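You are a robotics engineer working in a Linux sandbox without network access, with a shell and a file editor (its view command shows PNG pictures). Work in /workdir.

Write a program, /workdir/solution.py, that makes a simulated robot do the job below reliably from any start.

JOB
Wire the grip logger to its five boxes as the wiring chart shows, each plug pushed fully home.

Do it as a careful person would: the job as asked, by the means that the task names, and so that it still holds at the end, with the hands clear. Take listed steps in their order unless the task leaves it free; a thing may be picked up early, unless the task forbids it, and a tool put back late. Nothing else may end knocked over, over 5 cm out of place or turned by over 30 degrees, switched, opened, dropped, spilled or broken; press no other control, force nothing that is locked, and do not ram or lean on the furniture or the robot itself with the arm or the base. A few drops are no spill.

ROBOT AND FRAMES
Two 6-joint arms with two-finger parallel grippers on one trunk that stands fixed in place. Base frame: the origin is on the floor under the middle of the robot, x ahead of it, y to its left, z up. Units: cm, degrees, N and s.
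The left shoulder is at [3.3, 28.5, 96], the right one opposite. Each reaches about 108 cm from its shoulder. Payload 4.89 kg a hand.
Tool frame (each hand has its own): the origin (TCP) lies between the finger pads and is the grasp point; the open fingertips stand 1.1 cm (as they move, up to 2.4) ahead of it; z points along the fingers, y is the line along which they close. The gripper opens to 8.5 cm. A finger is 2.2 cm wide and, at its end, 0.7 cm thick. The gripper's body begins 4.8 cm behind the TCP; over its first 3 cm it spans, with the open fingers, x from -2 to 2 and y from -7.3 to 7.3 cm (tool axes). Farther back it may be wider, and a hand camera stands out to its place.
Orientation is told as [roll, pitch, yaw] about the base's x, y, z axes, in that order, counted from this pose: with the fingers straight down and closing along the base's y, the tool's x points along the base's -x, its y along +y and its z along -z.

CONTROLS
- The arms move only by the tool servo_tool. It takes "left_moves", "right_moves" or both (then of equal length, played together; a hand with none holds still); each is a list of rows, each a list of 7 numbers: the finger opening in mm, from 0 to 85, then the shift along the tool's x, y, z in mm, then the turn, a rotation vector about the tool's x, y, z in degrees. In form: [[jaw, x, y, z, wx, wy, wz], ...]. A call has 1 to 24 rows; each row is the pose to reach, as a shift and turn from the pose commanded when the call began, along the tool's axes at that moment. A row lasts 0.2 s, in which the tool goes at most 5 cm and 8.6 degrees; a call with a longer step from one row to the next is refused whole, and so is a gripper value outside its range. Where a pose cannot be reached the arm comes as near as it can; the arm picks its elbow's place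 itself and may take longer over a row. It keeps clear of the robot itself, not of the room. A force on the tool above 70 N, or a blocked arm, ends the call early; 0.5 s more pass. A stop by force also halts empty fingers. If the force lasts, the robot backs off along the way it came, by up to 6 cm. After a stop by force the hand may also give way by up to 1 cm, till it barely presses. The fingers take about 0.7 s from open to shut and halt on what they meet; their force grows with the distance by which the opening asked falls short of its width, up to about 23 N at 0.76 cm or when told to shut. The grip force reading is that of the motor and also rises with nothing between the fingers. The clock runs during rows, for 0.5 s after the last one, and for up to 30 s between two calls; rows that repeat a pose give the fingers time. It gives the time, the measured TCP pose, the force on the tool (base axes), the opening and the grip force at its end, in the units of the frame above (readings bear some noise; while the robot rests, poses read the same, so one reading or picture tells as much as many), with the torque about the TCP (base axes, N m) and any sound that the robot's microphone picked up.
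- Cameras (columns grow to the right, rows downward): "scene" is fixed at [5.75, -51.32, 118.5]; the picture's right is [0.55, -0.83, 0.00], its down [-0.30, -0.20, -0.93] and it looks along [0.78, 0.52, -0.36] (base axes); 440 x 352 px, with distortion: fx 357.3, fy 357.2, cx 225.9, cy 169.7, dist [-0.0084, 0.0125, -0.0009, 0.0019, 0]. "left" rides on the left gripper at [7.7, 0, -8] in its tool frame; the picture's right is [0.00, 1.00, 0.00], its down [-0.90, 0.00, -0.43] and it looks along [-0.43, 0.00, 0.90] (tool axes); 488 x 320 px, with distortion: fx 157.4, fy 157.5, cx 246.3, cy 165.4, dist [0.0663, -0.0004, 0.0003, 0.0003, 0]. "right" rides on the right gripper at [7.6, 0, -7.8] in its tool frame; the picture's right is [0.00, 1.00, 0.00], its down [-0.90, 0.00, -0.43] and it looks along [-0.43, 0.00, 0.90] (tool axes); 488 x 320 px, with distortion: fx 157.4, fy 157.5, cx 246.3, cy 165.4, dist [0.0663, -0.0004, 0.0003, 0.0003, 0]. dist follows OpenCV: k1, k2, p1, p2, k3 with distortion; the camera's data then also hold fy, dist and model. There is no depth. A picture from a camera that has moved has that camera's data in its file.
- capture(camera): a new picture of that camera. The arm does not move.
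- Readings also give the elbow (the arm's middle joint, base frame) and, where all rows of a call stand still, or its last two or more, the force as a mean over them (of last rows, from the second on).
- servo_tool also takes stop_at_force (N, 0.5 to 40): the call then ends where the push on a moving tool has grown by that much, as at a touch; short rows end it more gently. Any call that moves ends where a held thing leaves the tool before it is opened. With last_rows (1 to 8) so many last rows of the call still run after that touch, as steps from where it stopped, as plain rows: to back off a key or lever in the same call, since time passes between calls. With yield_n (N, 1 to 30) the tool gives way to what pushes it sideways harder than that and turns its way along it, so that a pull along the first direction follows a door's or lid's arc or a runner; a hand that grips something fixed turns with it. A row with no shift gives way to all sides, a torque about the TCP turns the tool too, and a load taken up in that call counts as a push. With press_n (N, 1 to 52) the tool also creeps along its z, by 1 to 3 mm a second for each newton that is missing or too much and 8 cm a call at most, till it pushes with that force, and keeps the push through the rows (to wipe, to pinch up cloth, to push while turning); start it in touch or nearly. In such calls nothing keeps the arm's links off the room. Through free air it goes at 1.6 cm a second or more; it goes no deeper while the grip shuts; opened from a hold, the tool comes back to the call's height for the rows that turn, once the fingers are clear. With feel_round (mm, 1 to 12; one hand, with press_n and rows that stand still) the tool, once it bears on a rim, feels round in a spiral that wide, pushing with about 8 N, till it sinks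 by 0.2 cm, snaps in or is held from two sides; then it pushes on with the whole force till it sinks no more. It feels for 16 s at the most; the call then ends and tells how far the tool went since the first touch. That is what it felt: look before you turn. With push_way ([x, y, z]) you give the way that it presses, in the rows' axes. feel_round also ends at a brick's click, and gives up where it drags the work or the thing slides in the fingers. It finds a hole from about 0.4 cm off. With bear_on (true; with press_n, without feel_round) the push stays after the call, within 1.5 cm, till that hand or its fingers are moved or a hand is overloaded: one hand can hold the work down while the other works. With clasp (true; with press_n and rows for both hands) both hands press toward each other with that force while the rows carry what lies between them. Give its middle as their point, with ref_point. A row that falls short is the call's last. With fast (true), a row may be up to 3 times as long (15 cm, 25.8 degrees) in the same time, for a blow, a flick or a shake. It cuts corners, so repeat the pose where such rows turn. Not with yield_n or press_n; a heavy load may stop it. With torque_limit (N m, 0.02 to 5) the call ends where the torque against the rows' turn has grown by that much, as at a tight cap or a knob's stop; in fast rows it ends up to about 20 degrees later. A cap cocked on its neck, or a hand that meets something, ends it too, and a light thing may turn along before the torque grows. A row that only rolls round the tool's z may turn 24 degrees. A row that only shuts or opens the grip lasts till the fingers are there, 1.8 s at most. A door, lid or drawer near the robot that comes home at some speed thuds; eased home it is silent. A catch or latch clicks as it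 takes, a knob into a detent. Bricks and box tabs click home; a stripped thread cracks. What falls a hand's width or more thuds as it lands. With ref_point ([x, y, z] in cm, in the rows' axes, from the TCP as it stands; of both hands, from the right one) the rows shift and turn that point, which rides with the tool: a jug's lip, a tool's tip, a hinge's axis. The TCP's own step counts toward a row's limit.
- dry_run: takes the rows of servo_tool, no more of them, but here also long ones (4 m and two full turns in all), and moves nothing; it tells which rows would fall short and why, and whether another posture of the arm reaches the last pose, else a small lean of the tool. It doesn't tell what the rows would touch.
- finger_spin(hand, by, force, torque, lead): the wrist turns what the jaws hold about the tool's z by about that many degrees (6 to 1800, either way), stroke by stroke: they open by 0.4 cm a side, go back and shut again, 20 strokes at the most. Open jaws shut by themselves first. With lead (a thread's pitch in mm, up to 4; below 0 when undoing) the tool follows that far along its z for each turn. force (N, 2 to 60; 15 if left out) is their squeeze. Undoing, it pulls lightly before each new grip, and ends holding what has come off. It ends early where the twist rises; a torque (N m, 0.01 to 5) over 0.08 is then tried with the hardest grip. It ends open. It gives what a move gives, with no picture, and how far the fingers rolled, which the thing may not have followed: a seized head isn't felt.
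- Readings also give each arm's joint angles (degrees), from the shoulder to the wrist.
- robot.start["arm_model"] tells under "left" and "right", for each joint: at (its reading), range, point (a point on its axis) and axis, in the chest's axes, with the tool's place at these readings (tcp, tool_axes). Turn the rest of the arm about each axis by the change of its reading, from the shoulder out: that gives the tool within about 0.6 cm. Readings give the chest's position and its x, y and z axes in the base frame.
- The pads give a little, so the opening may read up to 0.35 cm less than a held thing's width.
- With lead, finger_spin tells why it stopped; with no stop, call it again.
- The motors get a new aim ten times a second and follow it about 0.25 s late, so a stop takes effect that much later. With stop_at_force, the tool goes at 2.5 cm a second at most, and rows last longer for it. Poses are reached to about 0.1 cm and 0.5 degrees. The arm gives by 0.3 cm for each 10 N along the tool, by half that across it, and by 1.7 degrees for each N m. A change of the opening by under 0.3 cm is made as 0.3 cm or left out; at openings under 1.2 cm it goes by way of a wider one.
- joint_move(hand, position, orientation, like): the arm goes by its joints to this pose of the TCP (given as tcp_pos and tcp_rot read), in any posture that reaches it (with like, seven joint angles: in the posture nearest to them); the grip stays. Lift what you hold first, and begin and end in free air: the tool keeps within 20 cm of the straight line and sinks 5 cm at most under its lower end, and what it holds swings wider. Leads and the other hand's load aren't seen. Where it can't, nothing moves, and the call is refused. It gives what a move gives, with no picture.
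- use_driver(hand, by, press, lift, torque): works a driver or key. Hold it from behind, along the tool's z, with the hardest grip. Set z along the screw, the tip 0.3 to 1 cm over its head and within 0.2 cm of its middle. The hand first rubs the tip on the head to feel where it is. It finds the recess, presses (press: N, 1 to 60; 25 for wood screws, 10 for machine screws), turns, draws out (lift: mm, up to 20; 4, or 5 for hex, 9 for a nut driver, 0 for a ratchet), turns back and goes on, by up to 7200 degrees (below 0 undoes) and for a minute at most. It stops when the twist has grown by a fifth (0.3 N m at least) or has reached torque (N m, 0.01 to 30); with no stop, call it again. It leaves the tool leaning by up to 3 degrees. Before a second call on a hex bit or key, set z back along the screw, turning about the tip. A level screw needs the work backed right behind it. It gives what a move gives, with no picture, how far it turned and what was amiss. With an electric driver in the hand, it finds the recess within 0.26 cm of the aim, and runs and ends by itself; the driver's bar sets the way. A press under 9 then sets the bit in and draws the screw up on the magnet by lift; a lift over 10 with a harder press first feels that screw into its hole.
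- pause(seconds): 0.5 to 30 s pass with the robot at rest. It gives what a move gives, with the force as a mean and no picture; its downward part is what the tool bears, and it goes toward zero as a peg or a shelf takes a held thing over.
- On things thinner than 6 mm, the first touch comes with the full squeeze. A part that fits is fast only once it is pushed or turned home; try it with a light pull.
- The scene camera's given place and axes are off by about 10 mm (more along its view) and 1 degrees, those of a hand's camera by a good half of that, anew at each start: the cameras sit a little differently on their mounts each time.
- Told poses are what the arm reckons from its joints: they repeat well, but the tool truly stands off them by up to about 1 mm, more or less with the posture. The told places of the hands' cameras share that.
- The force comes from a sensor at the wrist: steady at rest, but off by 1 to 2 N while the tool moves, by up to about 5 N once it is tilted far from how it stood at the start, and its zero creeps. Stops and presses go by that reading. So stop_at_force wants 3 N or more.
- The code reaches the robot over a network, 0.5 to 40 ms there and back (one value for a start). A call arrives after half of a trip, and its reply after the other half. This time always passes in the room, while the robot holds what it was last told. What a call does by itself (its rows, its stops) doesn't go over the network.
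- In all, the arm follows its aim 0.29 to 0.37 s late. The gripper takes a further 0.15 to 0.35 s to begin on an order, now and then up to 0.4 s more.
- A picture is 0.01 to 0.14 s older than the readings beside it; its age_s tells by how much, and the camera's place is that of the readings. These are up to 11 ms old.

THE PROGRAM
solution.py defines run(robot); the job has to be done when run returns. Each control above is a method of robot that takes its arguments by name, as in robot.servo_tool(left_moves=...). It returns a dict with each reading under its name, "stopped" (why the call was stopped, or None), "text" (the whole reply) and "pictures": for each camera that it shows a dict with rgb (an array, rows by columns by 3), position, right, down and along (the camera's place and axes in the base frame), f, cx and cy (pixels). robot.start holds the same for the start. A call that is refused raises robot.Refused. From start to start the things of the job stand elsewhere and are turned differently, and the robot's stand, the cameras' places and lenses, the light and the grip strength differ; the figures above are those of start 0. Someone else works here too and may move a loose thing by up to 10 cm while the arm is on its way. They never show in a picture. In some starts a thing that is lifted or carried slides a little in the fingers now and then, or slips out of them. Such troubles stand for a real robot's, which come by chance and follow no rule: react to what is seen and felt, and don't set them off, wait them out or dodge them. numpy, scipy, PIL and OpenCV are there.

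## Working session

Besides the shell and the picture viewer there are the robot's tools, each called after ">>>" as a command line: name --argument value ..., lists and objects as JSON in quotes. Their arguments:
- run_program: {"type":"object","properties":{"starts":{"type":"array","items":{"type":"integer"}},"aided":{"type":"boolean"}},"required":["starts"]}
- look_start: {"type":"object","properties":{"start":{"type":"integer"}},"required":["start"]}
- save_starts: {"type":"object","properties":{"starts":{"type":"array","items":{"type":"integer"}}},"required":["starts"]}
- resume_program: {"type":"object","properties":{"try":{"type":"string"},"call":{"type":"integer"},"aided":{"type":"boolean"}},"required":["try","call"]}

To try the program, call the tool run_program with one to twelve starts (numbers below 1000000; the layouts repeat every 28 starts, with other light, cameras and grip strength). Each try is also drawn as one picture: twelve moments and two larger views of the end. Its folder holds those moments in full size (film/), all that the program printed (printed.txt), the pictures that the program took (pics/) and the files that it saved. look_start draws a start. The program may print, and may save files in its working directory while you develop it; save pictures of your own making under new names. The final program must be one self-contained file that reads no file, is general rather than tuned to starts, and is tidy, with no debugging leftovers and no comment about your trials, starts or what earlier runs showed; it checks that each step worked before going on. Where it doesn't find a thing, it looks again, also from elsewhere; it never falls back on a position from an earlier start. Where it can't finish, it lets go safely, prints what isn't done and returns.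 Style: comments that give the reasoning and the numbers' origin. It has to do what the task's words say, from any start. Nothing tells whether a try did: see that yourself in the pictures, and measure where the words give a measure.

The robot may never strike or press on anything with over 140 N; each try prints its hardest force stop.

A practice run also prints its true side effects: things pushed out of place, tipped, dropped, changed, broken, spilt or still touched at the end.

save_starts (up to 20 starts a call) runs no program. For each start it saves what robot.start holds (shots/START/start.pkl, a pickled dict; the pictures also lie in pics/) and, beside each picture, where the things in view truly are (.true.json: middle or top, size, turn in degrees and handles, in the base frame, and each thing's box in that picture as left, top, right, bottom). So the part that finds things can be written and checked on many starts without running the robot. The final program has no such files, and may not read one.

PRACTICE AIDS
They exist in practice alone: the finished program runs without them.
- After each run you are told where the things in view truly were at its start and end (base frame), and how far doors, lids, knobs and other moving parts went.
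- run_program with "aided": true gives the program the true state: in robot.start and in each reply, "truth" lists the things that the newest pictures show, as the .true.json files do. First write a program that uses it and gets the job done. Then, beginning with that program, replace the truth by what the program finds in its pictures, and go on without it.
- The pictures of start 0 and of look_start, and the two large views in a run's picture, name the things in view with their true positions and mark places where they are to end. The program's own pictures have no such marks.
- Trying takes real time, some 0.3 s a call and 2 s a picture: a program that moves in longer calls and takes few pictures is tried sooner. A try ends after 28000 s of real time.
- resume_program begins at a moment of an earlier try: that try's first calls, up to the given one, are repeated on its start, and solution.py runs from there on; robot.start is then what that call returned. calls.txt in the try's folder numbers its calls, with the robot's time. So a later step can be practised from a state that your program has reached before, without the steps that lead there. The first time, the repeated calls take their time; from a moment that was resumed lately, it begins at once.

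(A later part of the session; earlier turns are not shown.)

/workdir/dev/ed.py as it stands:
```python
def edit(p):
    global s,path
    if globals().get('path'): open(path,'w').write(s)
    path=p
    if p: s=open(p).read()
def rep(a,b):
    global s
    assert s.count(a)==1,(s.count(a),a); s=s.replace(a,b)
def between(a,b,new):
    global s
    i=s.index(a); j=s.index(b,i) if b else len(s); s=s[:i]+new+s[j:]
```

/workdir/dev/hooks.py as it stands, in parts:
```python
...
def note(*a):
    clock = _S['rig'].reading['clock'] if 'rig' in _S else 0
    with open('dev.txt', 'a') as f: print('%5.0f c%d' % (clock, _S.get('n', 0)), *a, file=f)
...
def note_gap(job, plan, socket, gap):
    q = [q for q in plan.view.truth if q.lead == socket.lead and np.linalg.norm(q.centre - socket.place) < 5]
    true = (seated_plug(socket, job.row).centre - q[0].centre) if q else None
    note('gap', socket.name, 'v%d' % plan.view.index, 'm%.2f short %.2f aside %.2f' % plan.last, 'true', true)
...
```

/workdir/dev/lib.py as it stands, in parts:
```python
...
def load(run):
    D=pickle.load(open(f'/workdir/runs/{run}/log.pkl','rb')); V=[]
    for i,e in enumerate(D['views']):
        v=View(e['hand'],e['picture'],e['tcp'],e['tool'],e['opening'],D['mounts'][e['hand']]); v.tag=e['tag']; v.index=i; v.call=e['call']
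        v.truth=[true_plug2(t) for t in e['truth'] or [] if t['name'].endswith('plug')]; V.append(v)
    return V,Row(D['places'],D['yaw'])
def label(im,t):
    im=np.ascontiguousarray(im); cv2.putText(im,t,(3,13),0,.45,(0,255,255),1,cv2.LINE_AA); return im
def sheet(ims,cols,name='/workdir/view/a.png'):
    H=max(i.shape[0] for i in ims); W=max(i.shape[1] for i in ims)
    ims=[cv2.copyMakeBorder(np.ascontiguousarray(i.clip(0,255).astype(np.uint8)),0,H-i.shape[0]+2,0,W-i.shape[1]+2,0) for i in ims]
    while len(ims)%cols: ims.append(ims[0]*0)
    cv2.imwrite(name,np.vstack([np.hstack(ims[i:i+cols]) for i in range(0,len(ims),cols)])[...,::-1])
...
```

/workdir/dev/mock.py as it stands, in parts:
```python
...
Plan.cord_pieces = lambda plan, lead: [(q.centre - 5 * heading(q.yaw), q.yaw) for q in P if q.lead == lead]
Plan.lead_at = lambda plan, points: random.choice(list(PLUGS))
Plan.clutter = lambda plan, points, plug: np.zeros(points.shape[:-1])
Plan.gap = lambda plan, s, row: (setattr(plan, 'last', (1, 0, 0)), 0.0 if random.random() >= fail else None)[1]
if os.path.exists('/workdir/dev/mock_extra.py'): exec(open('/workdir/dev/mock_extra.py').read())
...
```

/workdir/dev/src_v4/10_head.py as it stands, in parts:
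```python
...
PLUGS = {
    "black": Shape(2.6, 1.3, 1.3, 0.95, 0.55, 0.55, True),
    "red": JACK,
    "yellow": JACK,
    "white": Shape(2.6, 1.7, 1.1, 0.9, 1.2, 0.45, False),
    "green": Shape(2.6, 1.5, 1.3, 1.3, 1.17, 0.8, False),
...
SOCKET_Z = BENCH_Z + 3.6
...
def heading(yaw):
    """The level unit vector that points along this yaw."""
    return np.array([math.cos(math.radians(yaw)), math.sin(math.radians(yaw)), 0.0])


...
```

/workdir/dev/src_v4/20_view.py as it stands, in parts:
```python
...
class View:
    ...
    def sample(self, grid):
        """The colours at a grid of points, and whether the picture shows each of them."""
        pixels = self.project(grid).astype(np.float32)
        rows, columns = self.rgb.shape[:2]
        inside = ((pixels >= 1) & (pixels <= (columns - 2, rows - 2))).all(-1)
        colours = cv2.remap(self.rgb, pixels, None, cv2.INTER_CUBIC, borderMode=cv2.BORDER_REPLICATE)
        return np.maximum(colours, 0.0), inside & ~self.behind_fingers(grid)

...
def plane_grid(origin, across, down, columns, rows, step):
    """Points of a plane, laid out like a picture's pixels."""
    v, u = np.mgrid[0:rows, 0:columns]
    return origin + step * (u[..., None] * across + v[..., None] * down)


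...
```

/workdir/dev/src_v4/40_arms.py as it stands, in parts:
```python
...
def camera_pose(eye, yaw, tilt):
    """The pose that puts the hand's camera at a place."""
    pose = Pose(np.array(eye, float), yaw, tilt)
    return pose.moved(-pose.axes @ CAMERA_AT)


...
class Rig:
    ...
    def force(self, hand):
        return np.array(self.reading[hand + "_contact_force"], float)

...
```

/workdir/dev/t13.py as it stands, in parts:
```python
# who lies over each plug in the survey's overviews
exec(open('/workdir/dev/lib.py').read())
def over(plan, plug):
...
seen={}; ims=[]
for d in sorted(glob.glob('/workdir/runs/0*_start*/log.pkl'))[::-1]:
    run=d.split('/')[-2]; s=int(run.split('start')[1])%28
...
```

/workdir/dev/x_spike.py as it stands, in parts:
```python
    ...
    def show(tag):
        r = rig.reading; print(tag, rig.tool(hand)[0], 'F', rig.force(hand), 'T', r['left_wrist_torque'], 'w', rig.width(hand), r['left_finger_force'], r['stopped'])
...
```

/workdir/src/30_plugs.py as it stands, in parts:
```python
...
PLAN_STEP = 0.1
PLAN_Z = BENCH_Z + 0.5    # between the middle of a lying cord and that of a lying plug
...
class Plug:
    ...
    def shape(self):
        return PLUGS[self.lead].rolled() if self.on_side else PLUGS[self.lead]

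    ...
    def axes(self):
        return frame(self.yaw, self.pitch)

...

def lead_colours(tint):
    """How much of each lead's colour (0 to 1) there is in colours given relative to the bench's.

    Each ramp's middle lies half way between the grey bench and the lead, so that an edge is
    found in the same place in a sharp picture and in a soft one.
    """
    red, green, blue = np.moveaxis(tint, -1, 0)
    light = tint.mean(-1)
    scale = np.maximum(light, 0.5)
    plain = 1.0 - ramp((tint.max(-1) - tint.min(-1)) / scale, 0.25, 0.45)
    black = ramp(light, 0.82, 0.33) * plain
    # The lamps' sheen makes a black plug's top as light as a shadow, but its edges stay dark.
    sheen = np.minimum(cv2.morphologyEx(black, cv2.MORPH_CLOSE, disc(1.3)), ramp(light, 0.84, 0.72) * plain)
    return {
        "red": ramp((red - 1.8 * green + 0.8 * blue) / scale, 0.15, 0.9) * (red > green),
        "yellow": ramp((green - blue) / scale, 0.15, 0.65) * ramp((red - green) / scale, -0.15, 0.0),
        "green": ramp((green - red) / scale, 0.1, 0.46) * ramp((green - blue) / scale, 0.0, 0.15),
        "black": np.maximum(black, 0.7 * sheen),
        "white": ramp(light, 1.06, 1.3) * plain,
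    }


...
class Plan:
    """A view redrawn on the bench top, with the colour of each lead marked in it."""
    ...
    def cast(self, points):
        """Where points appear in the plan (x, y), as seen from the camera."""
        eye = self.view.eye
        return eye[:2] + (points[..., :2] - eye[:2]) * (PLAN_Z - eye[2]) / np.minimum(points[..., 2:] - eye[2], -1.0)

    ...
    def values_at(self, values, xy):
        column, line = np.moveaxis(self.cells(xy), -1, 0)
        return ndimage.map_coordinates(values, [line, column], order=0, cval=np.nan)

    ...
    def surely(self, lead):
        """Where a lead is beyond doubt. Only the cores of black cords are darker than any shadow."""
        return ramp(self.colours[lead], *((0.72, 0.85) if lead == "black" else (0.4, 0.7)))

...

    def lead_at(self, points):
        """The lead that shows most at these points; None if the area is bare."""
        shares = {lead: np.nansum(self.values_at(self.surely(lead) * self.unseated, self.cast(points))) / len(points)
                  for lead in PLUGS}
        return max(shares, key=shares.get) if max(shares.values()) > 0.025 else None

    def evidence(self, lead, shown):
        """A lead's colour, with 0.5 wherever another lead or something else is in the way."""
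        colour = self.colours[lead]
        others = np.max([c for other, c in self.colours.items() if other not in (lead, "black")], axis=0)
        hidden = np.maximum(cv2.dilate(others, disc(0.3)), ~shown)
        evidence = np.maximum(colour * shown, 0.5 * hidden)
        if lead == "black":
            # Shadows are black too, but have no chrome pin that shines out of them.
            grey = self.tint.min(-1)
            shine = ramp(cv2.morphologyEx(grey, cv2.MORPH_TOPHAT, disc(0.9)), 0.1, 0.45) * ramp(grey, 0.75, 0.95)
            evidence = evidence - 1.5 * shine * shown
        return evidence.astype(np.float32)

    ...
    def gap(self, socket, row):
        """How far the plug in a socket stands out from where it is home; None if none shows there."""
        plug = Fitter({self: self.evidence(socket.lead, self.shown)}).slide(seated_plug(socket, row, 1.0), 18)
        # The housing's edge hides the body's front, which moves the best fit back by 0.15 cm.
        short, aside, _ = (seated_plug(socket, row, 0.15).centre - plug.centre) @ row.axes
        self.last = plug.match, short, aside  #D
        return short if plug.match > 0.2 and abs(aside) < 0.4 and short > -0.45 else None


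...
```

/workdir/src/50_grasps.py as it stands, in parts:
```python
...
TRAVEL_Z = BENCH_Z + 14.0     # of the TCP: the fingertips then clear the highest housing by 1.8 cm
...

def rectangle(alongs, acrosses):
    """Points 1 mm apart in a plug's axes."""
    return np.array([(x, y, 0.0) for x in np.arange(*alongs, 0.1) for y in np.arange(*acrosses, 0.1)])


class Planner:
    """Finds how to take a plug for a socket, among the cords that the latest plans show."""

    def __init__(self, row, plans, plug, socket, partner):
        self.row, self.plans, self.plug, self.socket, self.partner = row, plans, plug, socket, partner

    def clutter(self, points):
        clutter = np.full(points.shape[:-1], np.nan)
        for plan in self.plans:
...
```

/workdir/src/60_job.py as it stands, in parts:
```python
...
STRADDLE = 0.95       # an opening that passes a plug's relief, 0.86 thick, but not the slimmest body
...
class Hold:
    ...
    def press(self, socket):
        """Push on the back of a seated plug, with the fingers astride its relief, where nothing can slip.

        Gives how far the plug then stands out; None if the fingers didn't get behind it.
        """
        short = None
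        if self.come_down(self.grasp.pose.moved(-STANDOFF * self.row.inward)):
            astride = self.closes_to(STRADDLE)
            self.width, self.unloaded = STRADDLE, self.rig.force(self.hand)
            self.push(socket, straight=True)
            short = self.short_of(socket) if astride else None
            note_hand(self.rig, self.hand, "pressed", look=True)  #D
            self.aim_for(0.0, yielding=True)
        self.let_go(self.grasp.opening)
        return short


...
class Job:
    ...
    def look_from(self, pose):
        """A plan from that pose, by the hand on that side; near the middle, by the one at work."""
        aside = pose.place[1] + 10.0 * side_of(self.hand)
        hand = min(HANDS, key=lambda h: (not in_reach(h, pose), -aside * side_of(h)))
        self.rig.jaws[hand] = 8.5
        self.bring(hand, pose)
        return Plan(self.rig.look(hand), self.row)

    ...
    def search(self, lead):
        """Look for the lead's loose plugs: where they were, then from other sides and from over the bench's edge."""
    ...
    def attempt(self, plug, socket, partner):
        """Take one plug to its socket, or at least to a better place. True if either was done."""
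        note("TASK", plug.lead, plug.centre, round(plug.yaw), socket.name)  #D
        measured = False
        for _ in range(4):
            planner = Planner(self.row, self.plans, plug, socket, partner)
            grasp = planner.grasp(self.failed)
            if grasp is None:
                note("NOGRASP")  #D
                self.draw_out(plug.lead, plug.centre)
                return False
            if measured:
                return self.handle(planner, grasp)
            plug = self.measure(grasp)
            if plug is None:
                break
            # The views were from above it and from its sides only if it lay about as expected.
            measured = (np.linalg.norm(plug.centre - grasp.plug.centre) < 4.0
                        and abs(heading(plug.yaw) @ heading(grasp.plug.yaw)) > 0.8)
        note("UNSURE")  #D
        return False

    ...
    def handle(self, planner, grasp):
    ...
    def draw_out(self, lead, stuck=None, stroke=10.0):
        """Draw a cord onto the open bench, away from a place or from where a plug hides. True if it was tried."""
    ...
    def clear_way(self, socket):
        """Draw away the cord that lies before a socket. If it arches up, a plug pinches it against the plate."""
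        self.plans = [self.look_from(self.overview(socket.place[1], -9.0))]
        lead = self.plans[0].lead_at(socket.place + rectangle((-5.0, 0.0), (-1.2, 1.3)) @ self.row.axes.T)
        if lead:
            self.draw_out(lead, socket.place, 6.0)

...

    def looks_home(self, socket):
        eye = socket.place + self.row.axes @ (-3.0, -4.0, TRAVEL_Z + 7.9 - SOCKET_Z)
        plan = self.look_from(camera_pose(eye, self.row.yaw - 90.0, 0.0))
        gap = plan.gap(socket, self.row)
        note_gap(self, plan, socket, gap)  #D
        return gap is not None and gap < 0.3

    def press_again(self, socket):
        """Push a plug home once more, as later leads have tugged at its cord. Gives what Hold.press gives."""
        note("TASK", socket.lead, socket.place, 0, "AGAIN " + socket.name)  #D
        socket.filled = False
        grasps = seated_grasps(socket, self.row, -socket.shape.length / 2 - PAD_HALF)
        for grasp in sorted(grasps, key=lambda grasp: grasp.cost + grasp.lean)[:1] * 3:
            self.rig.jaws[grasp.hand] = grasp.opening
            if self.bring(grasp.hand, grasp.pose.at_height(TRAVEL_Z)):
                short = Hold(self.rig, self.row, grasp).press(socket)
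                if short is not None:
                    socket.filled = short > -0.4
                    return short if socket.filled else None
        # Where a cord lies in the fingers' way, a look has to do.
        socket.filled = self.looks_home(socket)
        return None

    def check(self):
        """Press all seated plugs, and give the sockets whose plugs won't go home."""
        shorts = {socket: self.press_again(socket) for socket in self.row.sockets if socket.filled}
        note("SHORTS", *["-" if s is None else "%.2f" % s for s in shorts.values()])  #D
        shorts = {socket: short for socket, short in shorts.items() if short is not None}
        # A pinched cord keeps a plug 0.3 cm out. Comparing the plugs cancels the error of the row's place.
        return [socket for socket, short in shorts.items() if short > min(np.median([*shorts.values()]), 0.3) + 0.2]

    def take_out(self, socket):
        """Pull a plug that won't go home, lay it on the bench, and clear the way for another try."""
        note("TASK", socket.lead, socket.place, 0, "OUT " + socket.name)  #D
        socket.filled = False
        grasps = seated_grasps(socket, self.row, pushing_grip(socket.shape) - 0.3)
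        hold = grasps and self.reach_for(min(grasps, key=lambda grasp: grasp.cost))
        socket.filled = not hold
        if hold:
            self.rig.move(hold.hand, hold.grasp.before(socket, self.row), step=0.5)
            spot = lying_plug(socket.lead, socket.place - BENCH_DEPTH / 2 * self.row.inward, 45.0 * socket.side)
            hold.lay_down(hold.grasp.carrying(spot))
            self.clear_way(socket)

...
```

View /workdir/view/a.png

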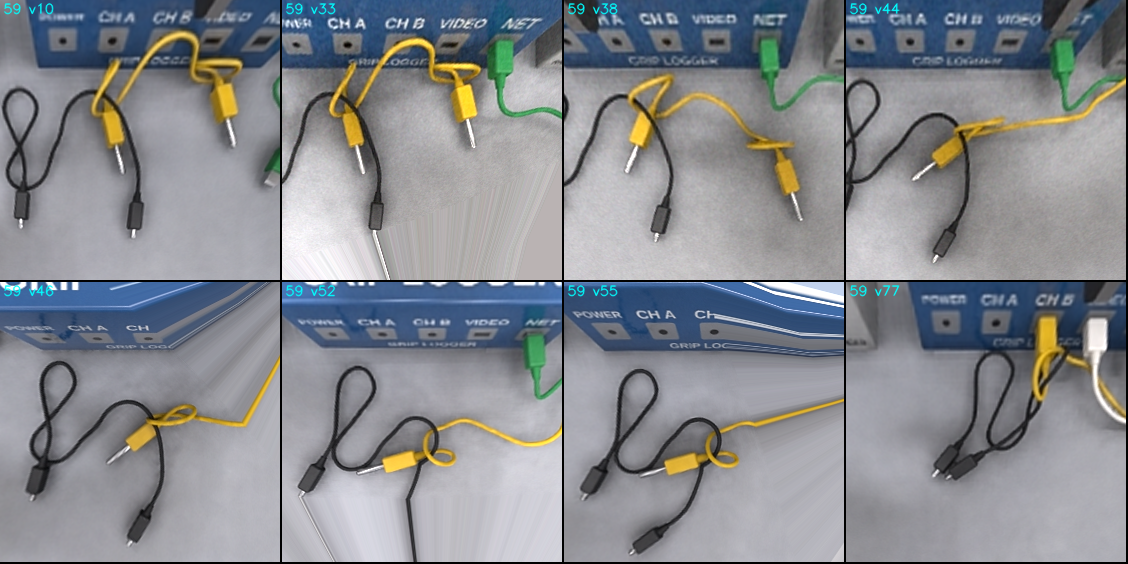

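```bash
cd /workdir && export OMP_NUM_THREADS=1 OPENBLAS_NUM_THREADS=1 && cat > /tmp/e.py <<'E'
exec(open('/workdir/dev/ed.py').read())
edit('/workdir/src/30_plugs.py')
between('''    def lead_at(self, points):''','''    def evidence(''','''    def area_of(self, lead, points):
        """How many square centimetres of a lead show at points that are 1 mm apart."""
        return np.nansum(self.values_at(self.surely(lead) * self.unseated, self.cast(points))) * PLAN_STEP ** 2

    def is_looped(self, plug):
        """Whether the plug's own cord runs across its nose. A cord that crosses a strip covers 0.23 of it."""
        half, side = plug.shape.length / 2, plug.shape.width / 2
        strip = rectangle((half - 0.8, half + plug.shape.pin + 0.3), (side + 0.2, side + 0.7))
        self.last = [self.area_of(plug.lead, plug.centre + strip * (1, way, 1) @ plug.axes.T) for way in (1, -1)]  #D
        return all(self.area_of(plug.lead, plug.centre + strip * (1, way, 1) @ plug.axes.T) > 0.1 for way in (1, -1))

''')
rep('''def lead_colours(tint):''','''def rectangle(alongs, acrosses):
    """Level points 1 mm apart."""
    return np.array([(x, y, 0.0) for x in np.arange(*alongs, PLAN_STEP) for y in np.arange(*acrosses, PLAN_STEP)])


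def lead_colours(tint):''')
rep('''from where it is home; None if none shows there.''','''from where it is home; NaN if none shows there.''')
rep('''and short > -0.45 else None''','''and short > -0.45 else np.nan''')
edit('/workdir/src/50_grasps.py')
between('def rectangle(','class Planner:','')
edit('/workdir/src/60_job.py')
rep('''            self.width, self.unloaded = STRADDLE, self.rig.force(self.hand)
''','''            self.width, self.unloaded = 0.0, self.rig.force(self.hand)
''')
rep('''        lead = self.plans[0].lead_at(socket.place + rectangle((-5.0, 0.0), (-1.2, 1.3)) @ self.row.axes.T)
        if lead:
''','''        way = socket.place + rectangle((-5.0, 0.0), (-1.2, 1.3)) @ self.row.axes.T
        area, lead = max((self.plans[0].area_of(lead, way), lead) for lead in PLUGS)
        if area > 0.3:
''')
rep('''            if measured:
                return self.handle(planner, grasp)
''','''            if measured:
                # A loop of its own cord would ride along on the pin and be pinched against the plate.
                if socket.failures % 3 < 2 and self.plans[-1].is_looped(plug):
                    note("LOOPED")  #D
                    if self.draw_out(plug.lead, plug.centre):
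                        return False
                return self.handle(planner, grasp)
''')
between('''    def looks_home(self, socket):''','''    def press_again(''','''    def seen_gap(self, socket):
        """How far the plug stands out as seen from above, to about 0.2 cm; NaN if it doesn't show."""
        eye = socket.place + self.row.axes @ (-3.0, -4.0, TRAVEL_Z + 7.9 - SOCKET_Z)
        plan = self.look_from(camera_pose(eye, self.row.yaw - 90.0, 0.0))
        note_gap(self, plan, socket, plan.gap(socket, self.row))  #D
        return plan.gap(socket, self.row)

''')
rep("socket.filled = self.looks_home(socket)","socket.filled = bool(self.seen_gap(socket) < 0.3)")
between('''        # A pinched cord keeps a plug 0.3''','''    def take_out(''','''        # A pinched cord keeps a plug 0.3 cm out. Comparing the plugs cancels the error of the row's place.
        home = [socket for socket, short in shorts.items() if short < np.median([*shorts.values()]) + 0.17]
        return [socket for socket in shorts if socket not in home and not self.looks_home(socket, home)]

    def looks_home(self, socket, home):
        """Whether a plug that felt proud looks as deep as its neighbours: a cord behind it feels the same."""
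        neighbours = sorted(home, key=lambda other: np.linalg.norm(other.place - socket.place))[:3]
        gap, *others = [self.seen_gap(s) for s in [socket] + neighbours]
        return gap < np.nanmedian(others + [0.05]) + 0.15

''')
edit('/workdir/dev/mock.py')
rep("Plan.lead_at = lambda plan, points: random.choice(list(PLUGS))","Plan.area_of = lambda plan, lead, points: random.random() * (random.random() < fail * 3)")
rep("else None)[1]","else np.nan)[1]")
edit(None)
E
python3 /tmp/e.py && cat > dev/t14.py <<'E'
# own loops in the views from above
exec(open('/workdir/dev/lib.py').read())
import re
ims=[]; n=0
for d in sorted(glob.glob('/workdir/runs/0*_start*/log.pkl')):
    run=d.split('/')[-2]
    if int(run[:3]) not in map(int,sys.argv[1:]): continue
    V,row=load(run); L=open(d.replace('log.pkl','dev.txt')).read().split('\n')
    for i,l in enumerate(L):
        if 'TASK' in l: m=re.search(r'TASK (\w+) \[\s*(\S+)\s+(\S+)',l); lead=m[1]; xy=np.array([float(m[2]),float(m[3])])
        if ' measure ' in l:
            v=V[int(re.search(r'stock v(\d+)',L[i-1])[1])]; T=[q for q in v.truth if q.lead==lead and np.linalg.norm(q.centre[:2]-xy)<4]
            if not T: continue
            p=min(T,key=lambda q:np.linalg.norm(q.centre[:2]-xy)); P=Plan(v,row); P.is_looped(p); n+=1
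            if min(P.last)>.03:
                N=180;half=6;g=plane_grid(np.array([p.centre[0]+half,p.centre[1]+half,PLAN_Z+.3]),heading(-90),heading(180),N,N,2*half/N)
                c,sh=v.sample(g); c=c*min(150/np.median(c[sh]),2); ims.append(label(c.clip(0,255).astype(np.uint8),'%s v%d %s %.2f'%(run.replace('_start','/'),v.index,lead[0],min(P.last))))
print(n,len(ims)); sheet(ims,6)
E
time timeout 560 python3 dev/t14.py 13 14 17 20
```

```text
543 6
real	2m10.947s
user	2m2.857s
sys	0m11.798s
```

View /workdir/view/a.png

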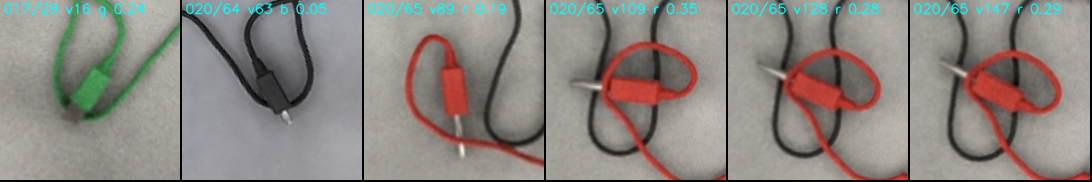

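```bash
cd /workdir && wc -l src/*.py && python3 dev/build.py dev && wc -l solution.py && cat dev/build.py && ls runs | tail -20
```

```text
  146 src/10_head.py
  186 src/20_view.py
  374 src/30_plugs.py
  184 src/40_arms.py
  218 src/50_grasps.py
  604 src/60_job.py
 1712 total
1796 lines
1796 solution.py
import glob, sys, re
text = ''.join(open(f).read().rstrip('\n') + '\n' for f in sorted(glob.glob('/workdir/src/*.py')))
text = re.sub(r'\n+(# -{20})', r'\n\n\n\1', text)
if sys.argv[1] == 'final':
    text = ''.join(l for l in text.splitlines(True) if not l.rstrip().endswith('#D'))
else:
    text += open('/workdir/dev/hooks.py').read()
    if len(sys.argv) > 2: text += '\n' + open(sys.argv[2]).read()
compile(text, 'solution.py', 'exec')
open('/workdir/solution.py', 'w').write(text)
print(len(text.splitlines()), 'lines')
017_start30
017_start31
017_start32
017_start44
017_start47
017_start49
017_start51
017_start52
017_start56
018_start31
019_start31
020_start59
020_start61
020_start62
020_start63
020_start64
020_start65
020_start66
020_start80
mock
```

```bash
cd /workdir && cat src/60_job.py | sed -n 1,420p
```

```text
# ------------------------------------------------------------------ handling a plug

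STIFFNESS = 31.0      # N per cm by which the arm gives under a push on a plug
SIDE_STIFFNESS = 50.0     # the same across the push, where it is 30 to 45; more keeps the yielding calm
PUSH = 24.0           # the stiffest plug goes home with about 18; from about 28 it slides in the pads
SNAG = 14.0           # a dragged lead pulls with 1 or 2 N; much more means that a cord has caught
STRADDLE = 0.95       # an opening that passes a plug's relief, 0.86 thick, but not the slimmest body
ROLL = 50.0           # a flat plug that stands on its side tips over from 41 degrees


class Hold:
    """One grasp, from closing the fingers to letting go."""

    def __init__(self, rig, row, grasp):
        self.rig, self.row, self.grasp, self.hand = rig, row, grasp, grasp.hand
        self.width = None       # of what the fingers have shut on; None while they are open
        self.unloaded = None    # the force as it reads before a push

    def come_down(self, pose):
        arrived = (self.rig.move(self.hand, pose.moved(4.0 * UP))
                   and self.rig.move(self.hand, pose, step=0.5, stop_at_force=12.0))
        note_hand(self.rig, self.hand, "down")  #D
        return arrived

    def closes_to(self, opening):
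        """Close the fingers that far. True if nothing holds them up; 0.17 cm short, they squeeze with 5 N."""
        free = self.rig.set_jaws(self.hand, opening) < opening + 0.17
        note("    soft", round(self.rig.width(self.hand) - opening, 2), self.rig.reading[self.hand + "_finger_force"], opening)  #D
        note_hand(self.rig, self.hand, "HELDUP", look=True) if not free else 0  #D
        return free

    def take(self):
        """Come down and pinch. True if the fingers hold something of the expected width."""
        rig, hand, grasp = self.rig, self.hand, self.grasp
        # A cord that is crushed beside the plug can shoot out and jolt the arm, so the fingers feel for one first.
        if self.come_down(grasp.pose) and self.closes_to(grasp.gauge + 0.1 if grasp.on_body else STRADDLE):
            self.width = rig.set_jaws(hand, 0.0)
            note_hand(rig, hand, "shut", look=True)  #D
            grasp.offset[2] += grasp.pose.place[2] - rig.tool(hand)[0][2]
            expected = (self.is_square() or self.is_on_side()) if grasp.on_body else 0.15 < self.width < 1.0
            if expected and rig.is_at(hand, grasp.pose, 0.8):
                return True
        self.let_go(max(grasp.opening, rig.width(hand) + 0.5))
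        return False

    def is_square(self):
        """Whether the pads lie on the body's two sides; a cord caught with it adds 0.15 cm and more."""
        return abs(self.width - self.grasp.gauge) < 0.1

    def is_on_side(self):
        return not self.is_square() and abs(self.width - PLUGS[self.grasp.plug.lead].height) < 0.1

    def holds(self):
        return self.width is not None and self.rig.width(self.hand) > self.width - 0.15

    def let_go(self, opening):
        rig, hand = self.rig, self.hand
        rig.set_jaws(hand, opening)
        self.width, pose = None, rig.pose(hand)
        clear = pose.moved(-3.0 * pose.axes[:, 2])
        rig.move(hand, clear, replace(clear.at_height(TRAVEL_Z), roll=0.0), step=3.0)

    def carry(self, goal, height):
        """Lift the plug and bring it to 2.5 cm over a pose. True if it is still held.

        If something holds it back, it is returned to where it lay: there the cords are slack.
        """
        rig, hand, row = self.rig, self.hand, self.row
        start = rig.pose(hand)
        path = [start.moved(0.4 * UP)]
        if self.grasp.back_out:
            path.append(path[-1].moved(-self.grasp.back_out * heading(self.grasp.plug.yaw)))
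            path.append(path[-1].moved(2.0 * UP))
            self.grasp.back_out = 0.0
        # Nearer to the row than 6.5 cm, a plug could rise into a seated one or swing into a housing.
        grip = path[-1].place + fingertip(self.width) * start.axes[:, 2]
        if row.depth(grip) > -6.5:
            path.append(path[-1].moved(-(row.depth(grip) + 6.5) * row.inward))
        across = [path[-1].at_height(height), goal.at_height(height)]
        if not all(has_room(pose, self.width, row) for pose in Rig.between(hand, across, 3.0)):
            across = [pose.at_height(TRAVEL_Z) for pose in across]
        arrived = rig.move(hand, *path, *across, goal.moved(2.5 * UP), step=2.0, stop_at_force=SNAG)
        note_hand(rig, hand, "carried")  #D
        if not arrived and self.holds():
            note_hand(rig, hand, "SNAGGED", look=True)  #D
            if rig.move(hand, path[-1].at_height(rig.pose(hand).place[2]), *path[::-1], step=2.0, stop_at_force=SNAG):
                rig.move(hand, start, step=0.4, stop_at_force=6.0)
        if not (arrived and self.holds()):
            self.let_go(self.grasp.opening)
        return self.holds()

    def lay_down(self, pose, roll=0.0):
        """Lay the plug on the bench; with a roll, so that it tips over as the fingers open. True if it got there."""
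        rig, hand, grasp = self.rig, self.hand, self.grasp
        if roll:
            body = pose.axes.T @ frame(pose.yaw + 180.0 * grasp.backwards) @ grasp.offset
            rolled = within_spin(hand, replace(pose, roll=roll))
            rolled = rolled.moved((pose.axes - rolled.axes) @ body)
            lowest = (rolled.place + gripper_points(grasp.opening) @ rolled.axes.T)[:, 2].min()
            pose = rolled.moved((BENCH_Z + 0.1 - lowest) * UP)
        note("lay", pose.place, round(pose.yaw), roll)  #D
        if not self.carry(grasp.drawn_from(pose), CARRY_Z if roll else SHIFT_Z):
            return False
        rig.move(hand, pose.moved(0.6 * UP), pose, step=0.4, stop_at_force=6.0)
        note_hand(rig, hand, "laid", look=True)  #D
        self.let_go(grasp.opening)
        return True

    def way_home(self, socket):
        return self.grasp.carrying(seated_plug(socket, self.row)).place - self.rig.tool(self.hand)[0]

    def short_of(self, socket):
        return self.way_home(socket) @ self.row.inward

    def pushing(self):
        return (self.unloaded - self.rig.force(self.hand)) @ self.row.inward

    def side_load(self):
        return self.rig.force(self.hand) - self.unloaded + self.pushing() * self.row.inward

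    def aim_for(self, force, yielding=False):
        """Shift the hand's aim by as much as gives that push if the plug stays where it is."""
        shift = (force - self.pushing()) / STIFFNESS * self.row.inward + yielding * self.side_load() / SIDE_STIFFNESS
        self.rig.nudge(self.hand, shift, math.ceil(np.linalg.norm(shift) / 0.35) or 1)

    def push(self, socket, straight=False):
        """Push till the plug stops. A straight push, for a pin in its hole, also yields sideways.

        A stretched arm bears down with half the force of its push, which can jam the pin.
        """
        for _ in range(12):
            firm = self.pushing() > PUSH - 2.5 and not (straight and np.linalg.norm(self.side_load()) > 4.5)
            if firm or self.short_of(socket) < -0.5 or not self.holds():
                break
            self.aim_for(PUSH, straight)
        note("    push", round(self.short_of(socket), 2), round(self.pushing(), 1), self.rig.width(self.hand), _, self.side_load())  #D

    def is_fast(self):
        """Whether the plug withstands a light pull. Some come out with 3 N, so the pull begins from rest."""
        self.aim_for(3.0)
        self.aim_for(-4.0)
        note("    pull", 0, round(self.pushing(), 1))  #D
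        return self.holds() and self.pushing() < -1.7

    def feel_for_hole(self):
        rig, hand = self.rig, self.hand
        way = [float(part) for part in self.row.inward @ rig.tool(hand)[1]]
        rig.servo({hand: [(np.zeros(3), np.zeros(3))] * 2}, press_n=12.0, feel_round=5.0, push_way=way)
        note_hand(rig, hand, "FEEL", look=True)  #D

    def enter(self, socket):
        """Push the plug, which is at the hole or in it, in. True if it is so deep that it would stay by itself."""
        self.unloaded = self.rig.force(self.hand)
        self.push(socket)
        # On the hole's rim even the shortest pin stops 0.5 cm short, with the pads' give.
        arrived = abs(self.short_of(socket)) < 0.25
        if not self.is_fast():
            if not self.holds():
                return False
            self.feel_for_hole()
            self.push(socket)
            if not (self.is_fast() or arrived):
                return False
        self.push(socket, straight=self.short_of(socket) > 0.4)
        return self.holds() and self.short_of(socket) < 0.5 * socket.shape.pin + 0.05

    def seat(self, socket):
        """Push the plug, which is in its hole, fully home, and only then let go. True if that was done."""
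        rig, hand = self.rig, self.hand
        for _ in range(4):
            # A plug that sits askew in the pads jams before it is home; let go, it lines up with the hole.
            self.aim_for(1.0, yielding=True)
            rig.set_jaws(hand, self.width + 0.5)
            # The hand may have yielded, or the plug may have slid back in the pads.
            astray = self.way_home(socket) - max(self.short_of(socket), 0.0) * self.row.inward
            if np.linalg.norm(astray) > 0.3:
                rig.nudge(hand, astray)
            rig.set_jaws(hand, 0.0)
            if not self.holds():
                note("FELL")  #D
                break
            self.push(socket, straight=True)
            if abs(self.short_of(socket)) < 0.4:
                self.aim_for(3.0, yielding=True)
                self.let_go(self.width + 1.0)
                return True
        return False

    def insert(self, socket):
        """True if the plug is home. If it didn't go in, the hand still holds it before the socket."""
        rig, hand = self.rig, self.hand
        before = self.grasp.before(socket, self.row)
        if not (self.carry(before, CARRY_Z) and rig.move(hand, before, step=0.5, stop_at_force=10.0)):
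            return False
        note_hand(rig, hand, "before", look=True)  #D
        if self.enter(socket) and self.seat(socket):
            return True
        note_hand(rig, hand, "BLOCKED", look=True)  #D
        self.aim_for(0.0, yielding=True)
        rig.move(hand, before, step=0.5)
        return False

    def press(self, socket):
        """Push on the back of a seated plug, with the fingers astride its relief, where nothing can slip.

        Gives how far the plug then stands out; None if the fingers didn't get behind it.
        """
        short = None
        if self.come_down(self.grasp.pose.moved(-STANDOFF * self.row.inward)):
            astride = self.closes_to(STRADDLE)
            self.width, self.unloaded = 0.0, self.rig.force(self.hand)
            self.push(socket, straight=True)
            short = self.short_of(socket) if astride else None
            note_hand(self.rig, self.hand, "pressed", look=True)  #D
            self.aim_for(0.0, yielding=True)
        self.let_go(self.grasp.opening)
        return short


# ------------------------------------------------------------------ the job

ASIDE = 14.0          # of a view from beside a plug, which then sees it 33 degrees from above
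OVERVIEW_X, OVERVIEW_Z = -18.0, BENCH_Z + 25.0    # of the camera; x counts from the row's front
PARKED = {hand: Pose(np.array([52.0, 45.0 * side_of(hand), 100.0]), 0.0) for hand in HANDS}
# For each hand, the views that fix the sockets: the camera's place from the logger's middle socket
# (ahead, to the left, up), then yaw and tilt. The wide angles between them give the depth.
SURVEY = {
    "left": (((-18.5, 33.0, 12.5), -35.0, 38.0), ((-19.0, 21.0, 9.0), 0.0, 42.0),
             ((-18.5, 9.0, 12.5), 30.0, 38.0), ((-14.5, 16.0, 19.5), 0.0, 10.0)),
    "right": (((-18.5, -12.0, 12.5), -35.0, 38.0), ((-19.0, -23.0, 9.0), 0.0, 42.0),
              ((-18.5, -35.0, 12.5), 35.0, 38.0), ((-14.5, -22.0, 19.5), 0.0, 10.0)),
}
SWEEP = {"left": (8.0, 32.0), "right": (-16.0, -40.0)}    # overviews, along the row
# A lead that is done hangs over the bench between its sockets, so those leads come first whose
# plugs lie under another's span.
ORDER = ("green", "yellow", "white", "black", "red")


class Job:
    def __init__(self, robot):
        self.rig = Rig(robot)
        self.row = None
        self.loose = {lead: [] for lead in PLUGS}     # the plugs last seen lying on the bench
        self.plans = []       # made since the last time that anything was touched
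        self.failed = []      # grasps that came to nothing
        self.hand = "right"   # the one that is over the bench
        self.order = []       # of the leads

    # ---- looking

    def look_with_both(self, poses):
        self.rig.jaws = dict.fromkeys(HANDS, 8.5)
        self.rig.follow({hand: [pose] for hand, pose in poses.items()})
        return [self.rig.look(hand) for hand in poses]

    def overview(self, y, x=OVERVIEW_X):
        return camera_pose((self.row.middle[0] + x, y, OVERVIEW_Z), 0.0, 5.0)

    def sweep(self):
        return [view for ys in zip(SWEEP["left"], SWEEP["right"]) for view in self.look_with_both(
            {hand: self.overview(self.row.middle[1] + y) for hand, y in zip(HANDS, ys)})]

    def survey(self):
        """Find the sockets and correct the cameras' mounts. True if that worked."""
        views = []
        for aside, back in ((20.0, 0.0), (32.0, 3.0), (14.0, 5.0)):
            views += self.look_with_both({
                hand: camera_pose((ROW_X - 20.0 - back, aside * side_of(hand) - 4.0, BENCH_Z + 17.0), 0.0, 32.0)
                for hand in HANDS})
            self.row = find_row(views)
            if self.row:
                break
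        else:
            return False
        for stops in zip(SURVEY["left"], SURVEY["right"]):
            views += self.look_with_both({hand: camera_pose(self.row.middle + eye, yaw, tilt)
                                          for hand, (eye, yaw, tilt) in zip(HANDS, stops)})
        overviews = self.sweep()
        self.row, self.rig.mounts, agreeing = adjust(views + overviews, self.row)
        note("survey", self.row.middle, self.row.yaw, self.rig.mounts, agreeing)  #D
        for view in overviews:
            self.take_stock(Plan(view, self.row), *PLUGS)
        # A lead that hangs across another's socket has to be out of the way first.
        for lead in ORDER:
            for socket in self.open_sockets(lead):
                self.order += leads_across(socket, self.row, views + overviews)
            self.order.append(lead)
        self.order = list(dict.fromkeys(self.order))
        note("ORDER", self.order) if tuple(self.order) != ORDER else 0  #D
        return min(agreeing.values()) >= 10

    def open_sockets(self, lead):
        return [s for s in self.row.sockets if s.lead == lead and not s.filled]

    def take_stock(self, plan, *leads):
        """Bring the lists of loose plugs up to date with what a plan shows."""
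        self.plans = self.plans[-3:] + [plan]
        for lead in leads:
            found = [plug for plug in plan.find_plugs(lead) if plan.slant(plug.centre[:2]) < 1.3]
            for plug in found:
                misses = sum(np.linalg.norm(f.plug.centre - plug.centre) < 1.5 for f in self.failed)
                plug.match -= 0.1 * plan.slant(plug.centre[:2]) + 0.06 * misses
            found += [old for old in self.loose[lead] if not plan.shows(old.centre[:2])
                      and all(np.linalg.norm(plug.centre - old.centre) > 2.5 for plug in found)]
            self.loose[lead] = sorted(found, key=lambda p: -p.match)[:len(self.open_sockets(lead))]
        note_plugs(self, plan.view, leads)  #D

    def bring(self, hand, pose):
        """Take a hand to a pose over the bench, and the other one out of its way."""
        rig, other, self.hand = self.rig, HANDS[hand == "left"], hand
        paths = {}
        for name, goal in ((hand, pose), (other, PARKED[other])):
            now = rig.pose(name)
            if name == hand or not rig.is_at(name, goal, 1.0):
                paths[name] = [now.at_height(TRAVEL_Z), goal] if now.place[2] < TRAVEL_Z - 1.0 else [goal]
        return rig.follow(paths)

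    def look_from(self, pose):
        """A plan from that pose, by the hand on that side; near the middle, by the one at work."""
        aside = pose.place[1] + 10.0 * side_of(self.hand)
        hand = min(HANDS, key=lambda h: (not in_reach(h, pose), -aside * side_of(h)))
        self.rig.jaws[hand] = 8.5
        self.bring(hand, pose)
        return Plan(self.rig.look(hand), self.row)

    def look_over(self, grasp, aside=0.0):
        """A plan from above a grasp or from beside that, by its hand. None if the hand can't go there."""
        hand, above = grasp.hand, replace(grasp.pose.at_height(TRAVEL_Z), tilt=TILTS[0])
        # The camera sits 8.5 cm behind the fingers; with it straight above, heights don't shift anything.
        poses = [within_spin(hand, replace(above, tilt=tilt).moved(frame(above.yaw) @ (ahead, share * aside, 0.0)))
                 for share in (1.0, 0.7) for ahead in (6.0, 3.0, 0.0) for tilt in (above.tilt, grasp.pose.tilt)]
        pose = next((pose for pose in poses if in_reach(hand, pose) and has_room(pose, 8.5, self.row, 1.0)), None)
        if pose is None:
            return None
        self.rig.jaws[hand] = 8.5
        self.bring(hand, pose)
        return Plan(self.rig.look(hand), self.row)

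    def search(self, lead):
        """Look for the lead's loose plugs: where they were, then from other sides and from over the bench's edge."""
        known = self.loose[lead] or self.open_sockets(lead)
        y = np.mean([thing.centre[1] if isinstance(thing, Plug) else thing.place[1] for thing in known])
        self.plans = []
        for aside, x in ((0.0, OVERVIEW_X), (-14.0, -12.0), (-30.0, OVERVIEW_X), (0.0, -BENCH_DEPTH),
                         (30.0, OVERVIEW_X), (14.0, -12.0)):
            self.take_stock(self.look_from(self.overview(np.clip(y + aside, -58.0, 50.0), x)), lead)
            if len(self.loose[lead]) == len(self.open_sockets(lead)):
                return

    # ---- wiring

    def choose(self, lead):
        """The plug to take next, its socket, and where the lead's other end is."""
        plugs, sockets = sorted(self.loose[lead], key=lambda p: -p.centre[1]), self.open_sockets(lead)
        if len(plugs) == 1:
            seated = [s.place for s in self.row.sockets if s.lead == lead and s.filled]
            return plugs[0], min(sockets, key=lambda s: np.linalg.norm(s.place - plugs[0].centre)), next(iter(seated), None)
        # The left plug goes into the left socket, so that the lead never crosses itself. That end
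        # comes first which draws the cord out, as a slack cord may fall on the other plug.
        options = [(plug, socket, other.centre) for plug, socket, other in zip(plugs, sockets, plugs[::-1])]
        return max(options, key=lambda o: np.linalg.norm(o[1].place - o[2]) - 10.0 * o[1].failures)

    def measure(self, grasp):
        """Look at a grasp's plug from both sides and from above. Gives it as it lies now; None if it is gone."""
        lead, old = grasp.plug.lead, grasp.plug
        towards = np.sign((self.rig.pose(grasp.hand).place - old.centre) @ heading(grasp.pose.yaw + 90.0)) or 1.0
        near, above, far = (self.look_over(grasp, aside * towards) for aside in (ASIDE, 0.0, -ASIDE))
        if above is None:
            return None
        self.take_stock(above, lead)
        plug = min(self.loose[lead], key=lambda p: np.linalg.norm(p.centre - old.centre), default=old)
        if plug is old or np.linalg.norm(plug.centre - old.centre) > 8.0:
            return None
        fitter = Fitter({plan: plan.evidence(lead, plan.unseated) for plan in (near, above, far) if plan})
        measured = fitter.measure(plug)
        note_measure(fitter, plug, measured)  #D
        self.loose[lead] = [measured if other is plug else other for other in self.loose[lead]]
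        # The views disagree if someone has moved the plug between them.
        return measured if measured.match > 0.55 * plug.match else None

    def attempt(self, plug, socket, partner):
        """Take one plug to its socket, or at least to a better place. True if either was done."""
        note("TASK", plug.lead, plug.centre, round(plug.yaw), socket.name)  #D
        measured = False
        for _ in range(4):
            planner = Planner(self.row, self.plans, plug, socket, partner)
            grasp = planner.grasp(self.failed)
            if grasp is None:
                note("NOGRASP")  #D
                self.draw_out(plug.lead, plug.centre)
                return False
            if measured:
                # A loop of its own cord would ride along on the pin and be pinched against the plate.
                if socket.failures % 3 < 2 and self.plans[-1].is_looped(plug):
                    note("LOOPED")  #D
                    if self.draw_out(plug.lead, plug.centre):
                        return False
                return self.handle(planner, grasp)
            plug = self.measure(grasp)
            if plug is None:
                break
            # The views were from above it and from its sides only if it lay about as expected.
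            measured = (np.linalg.norm(plug.centre - grasp.plug.centre) < 4.0
                        and abs(heading(plug.yaw) @ heading(grasp.plug.yaw)) > 0.8)
        note("UNSURE")  #D
        return False

    def reach_for(self, grasp):
        """A hold of what the grasp aims at; None if the fingers didn't get it."""
        self.rig.jaws[grasp.hand] = grasp.opening
        hold = Hold(self.rig, self.row, grasp)
        if self.bring(grasp.hand, grasp.pose.at_height(TRAVEL_Z)) and hold.take():
            return hold
        self.failed.append(grasp)
        return None

    def handle(self, planner, grasp):
        plug, socket = grasp.plug, planner.socket
        note_pick(grasp, grasp.serves(socket, self.row))  #D
```

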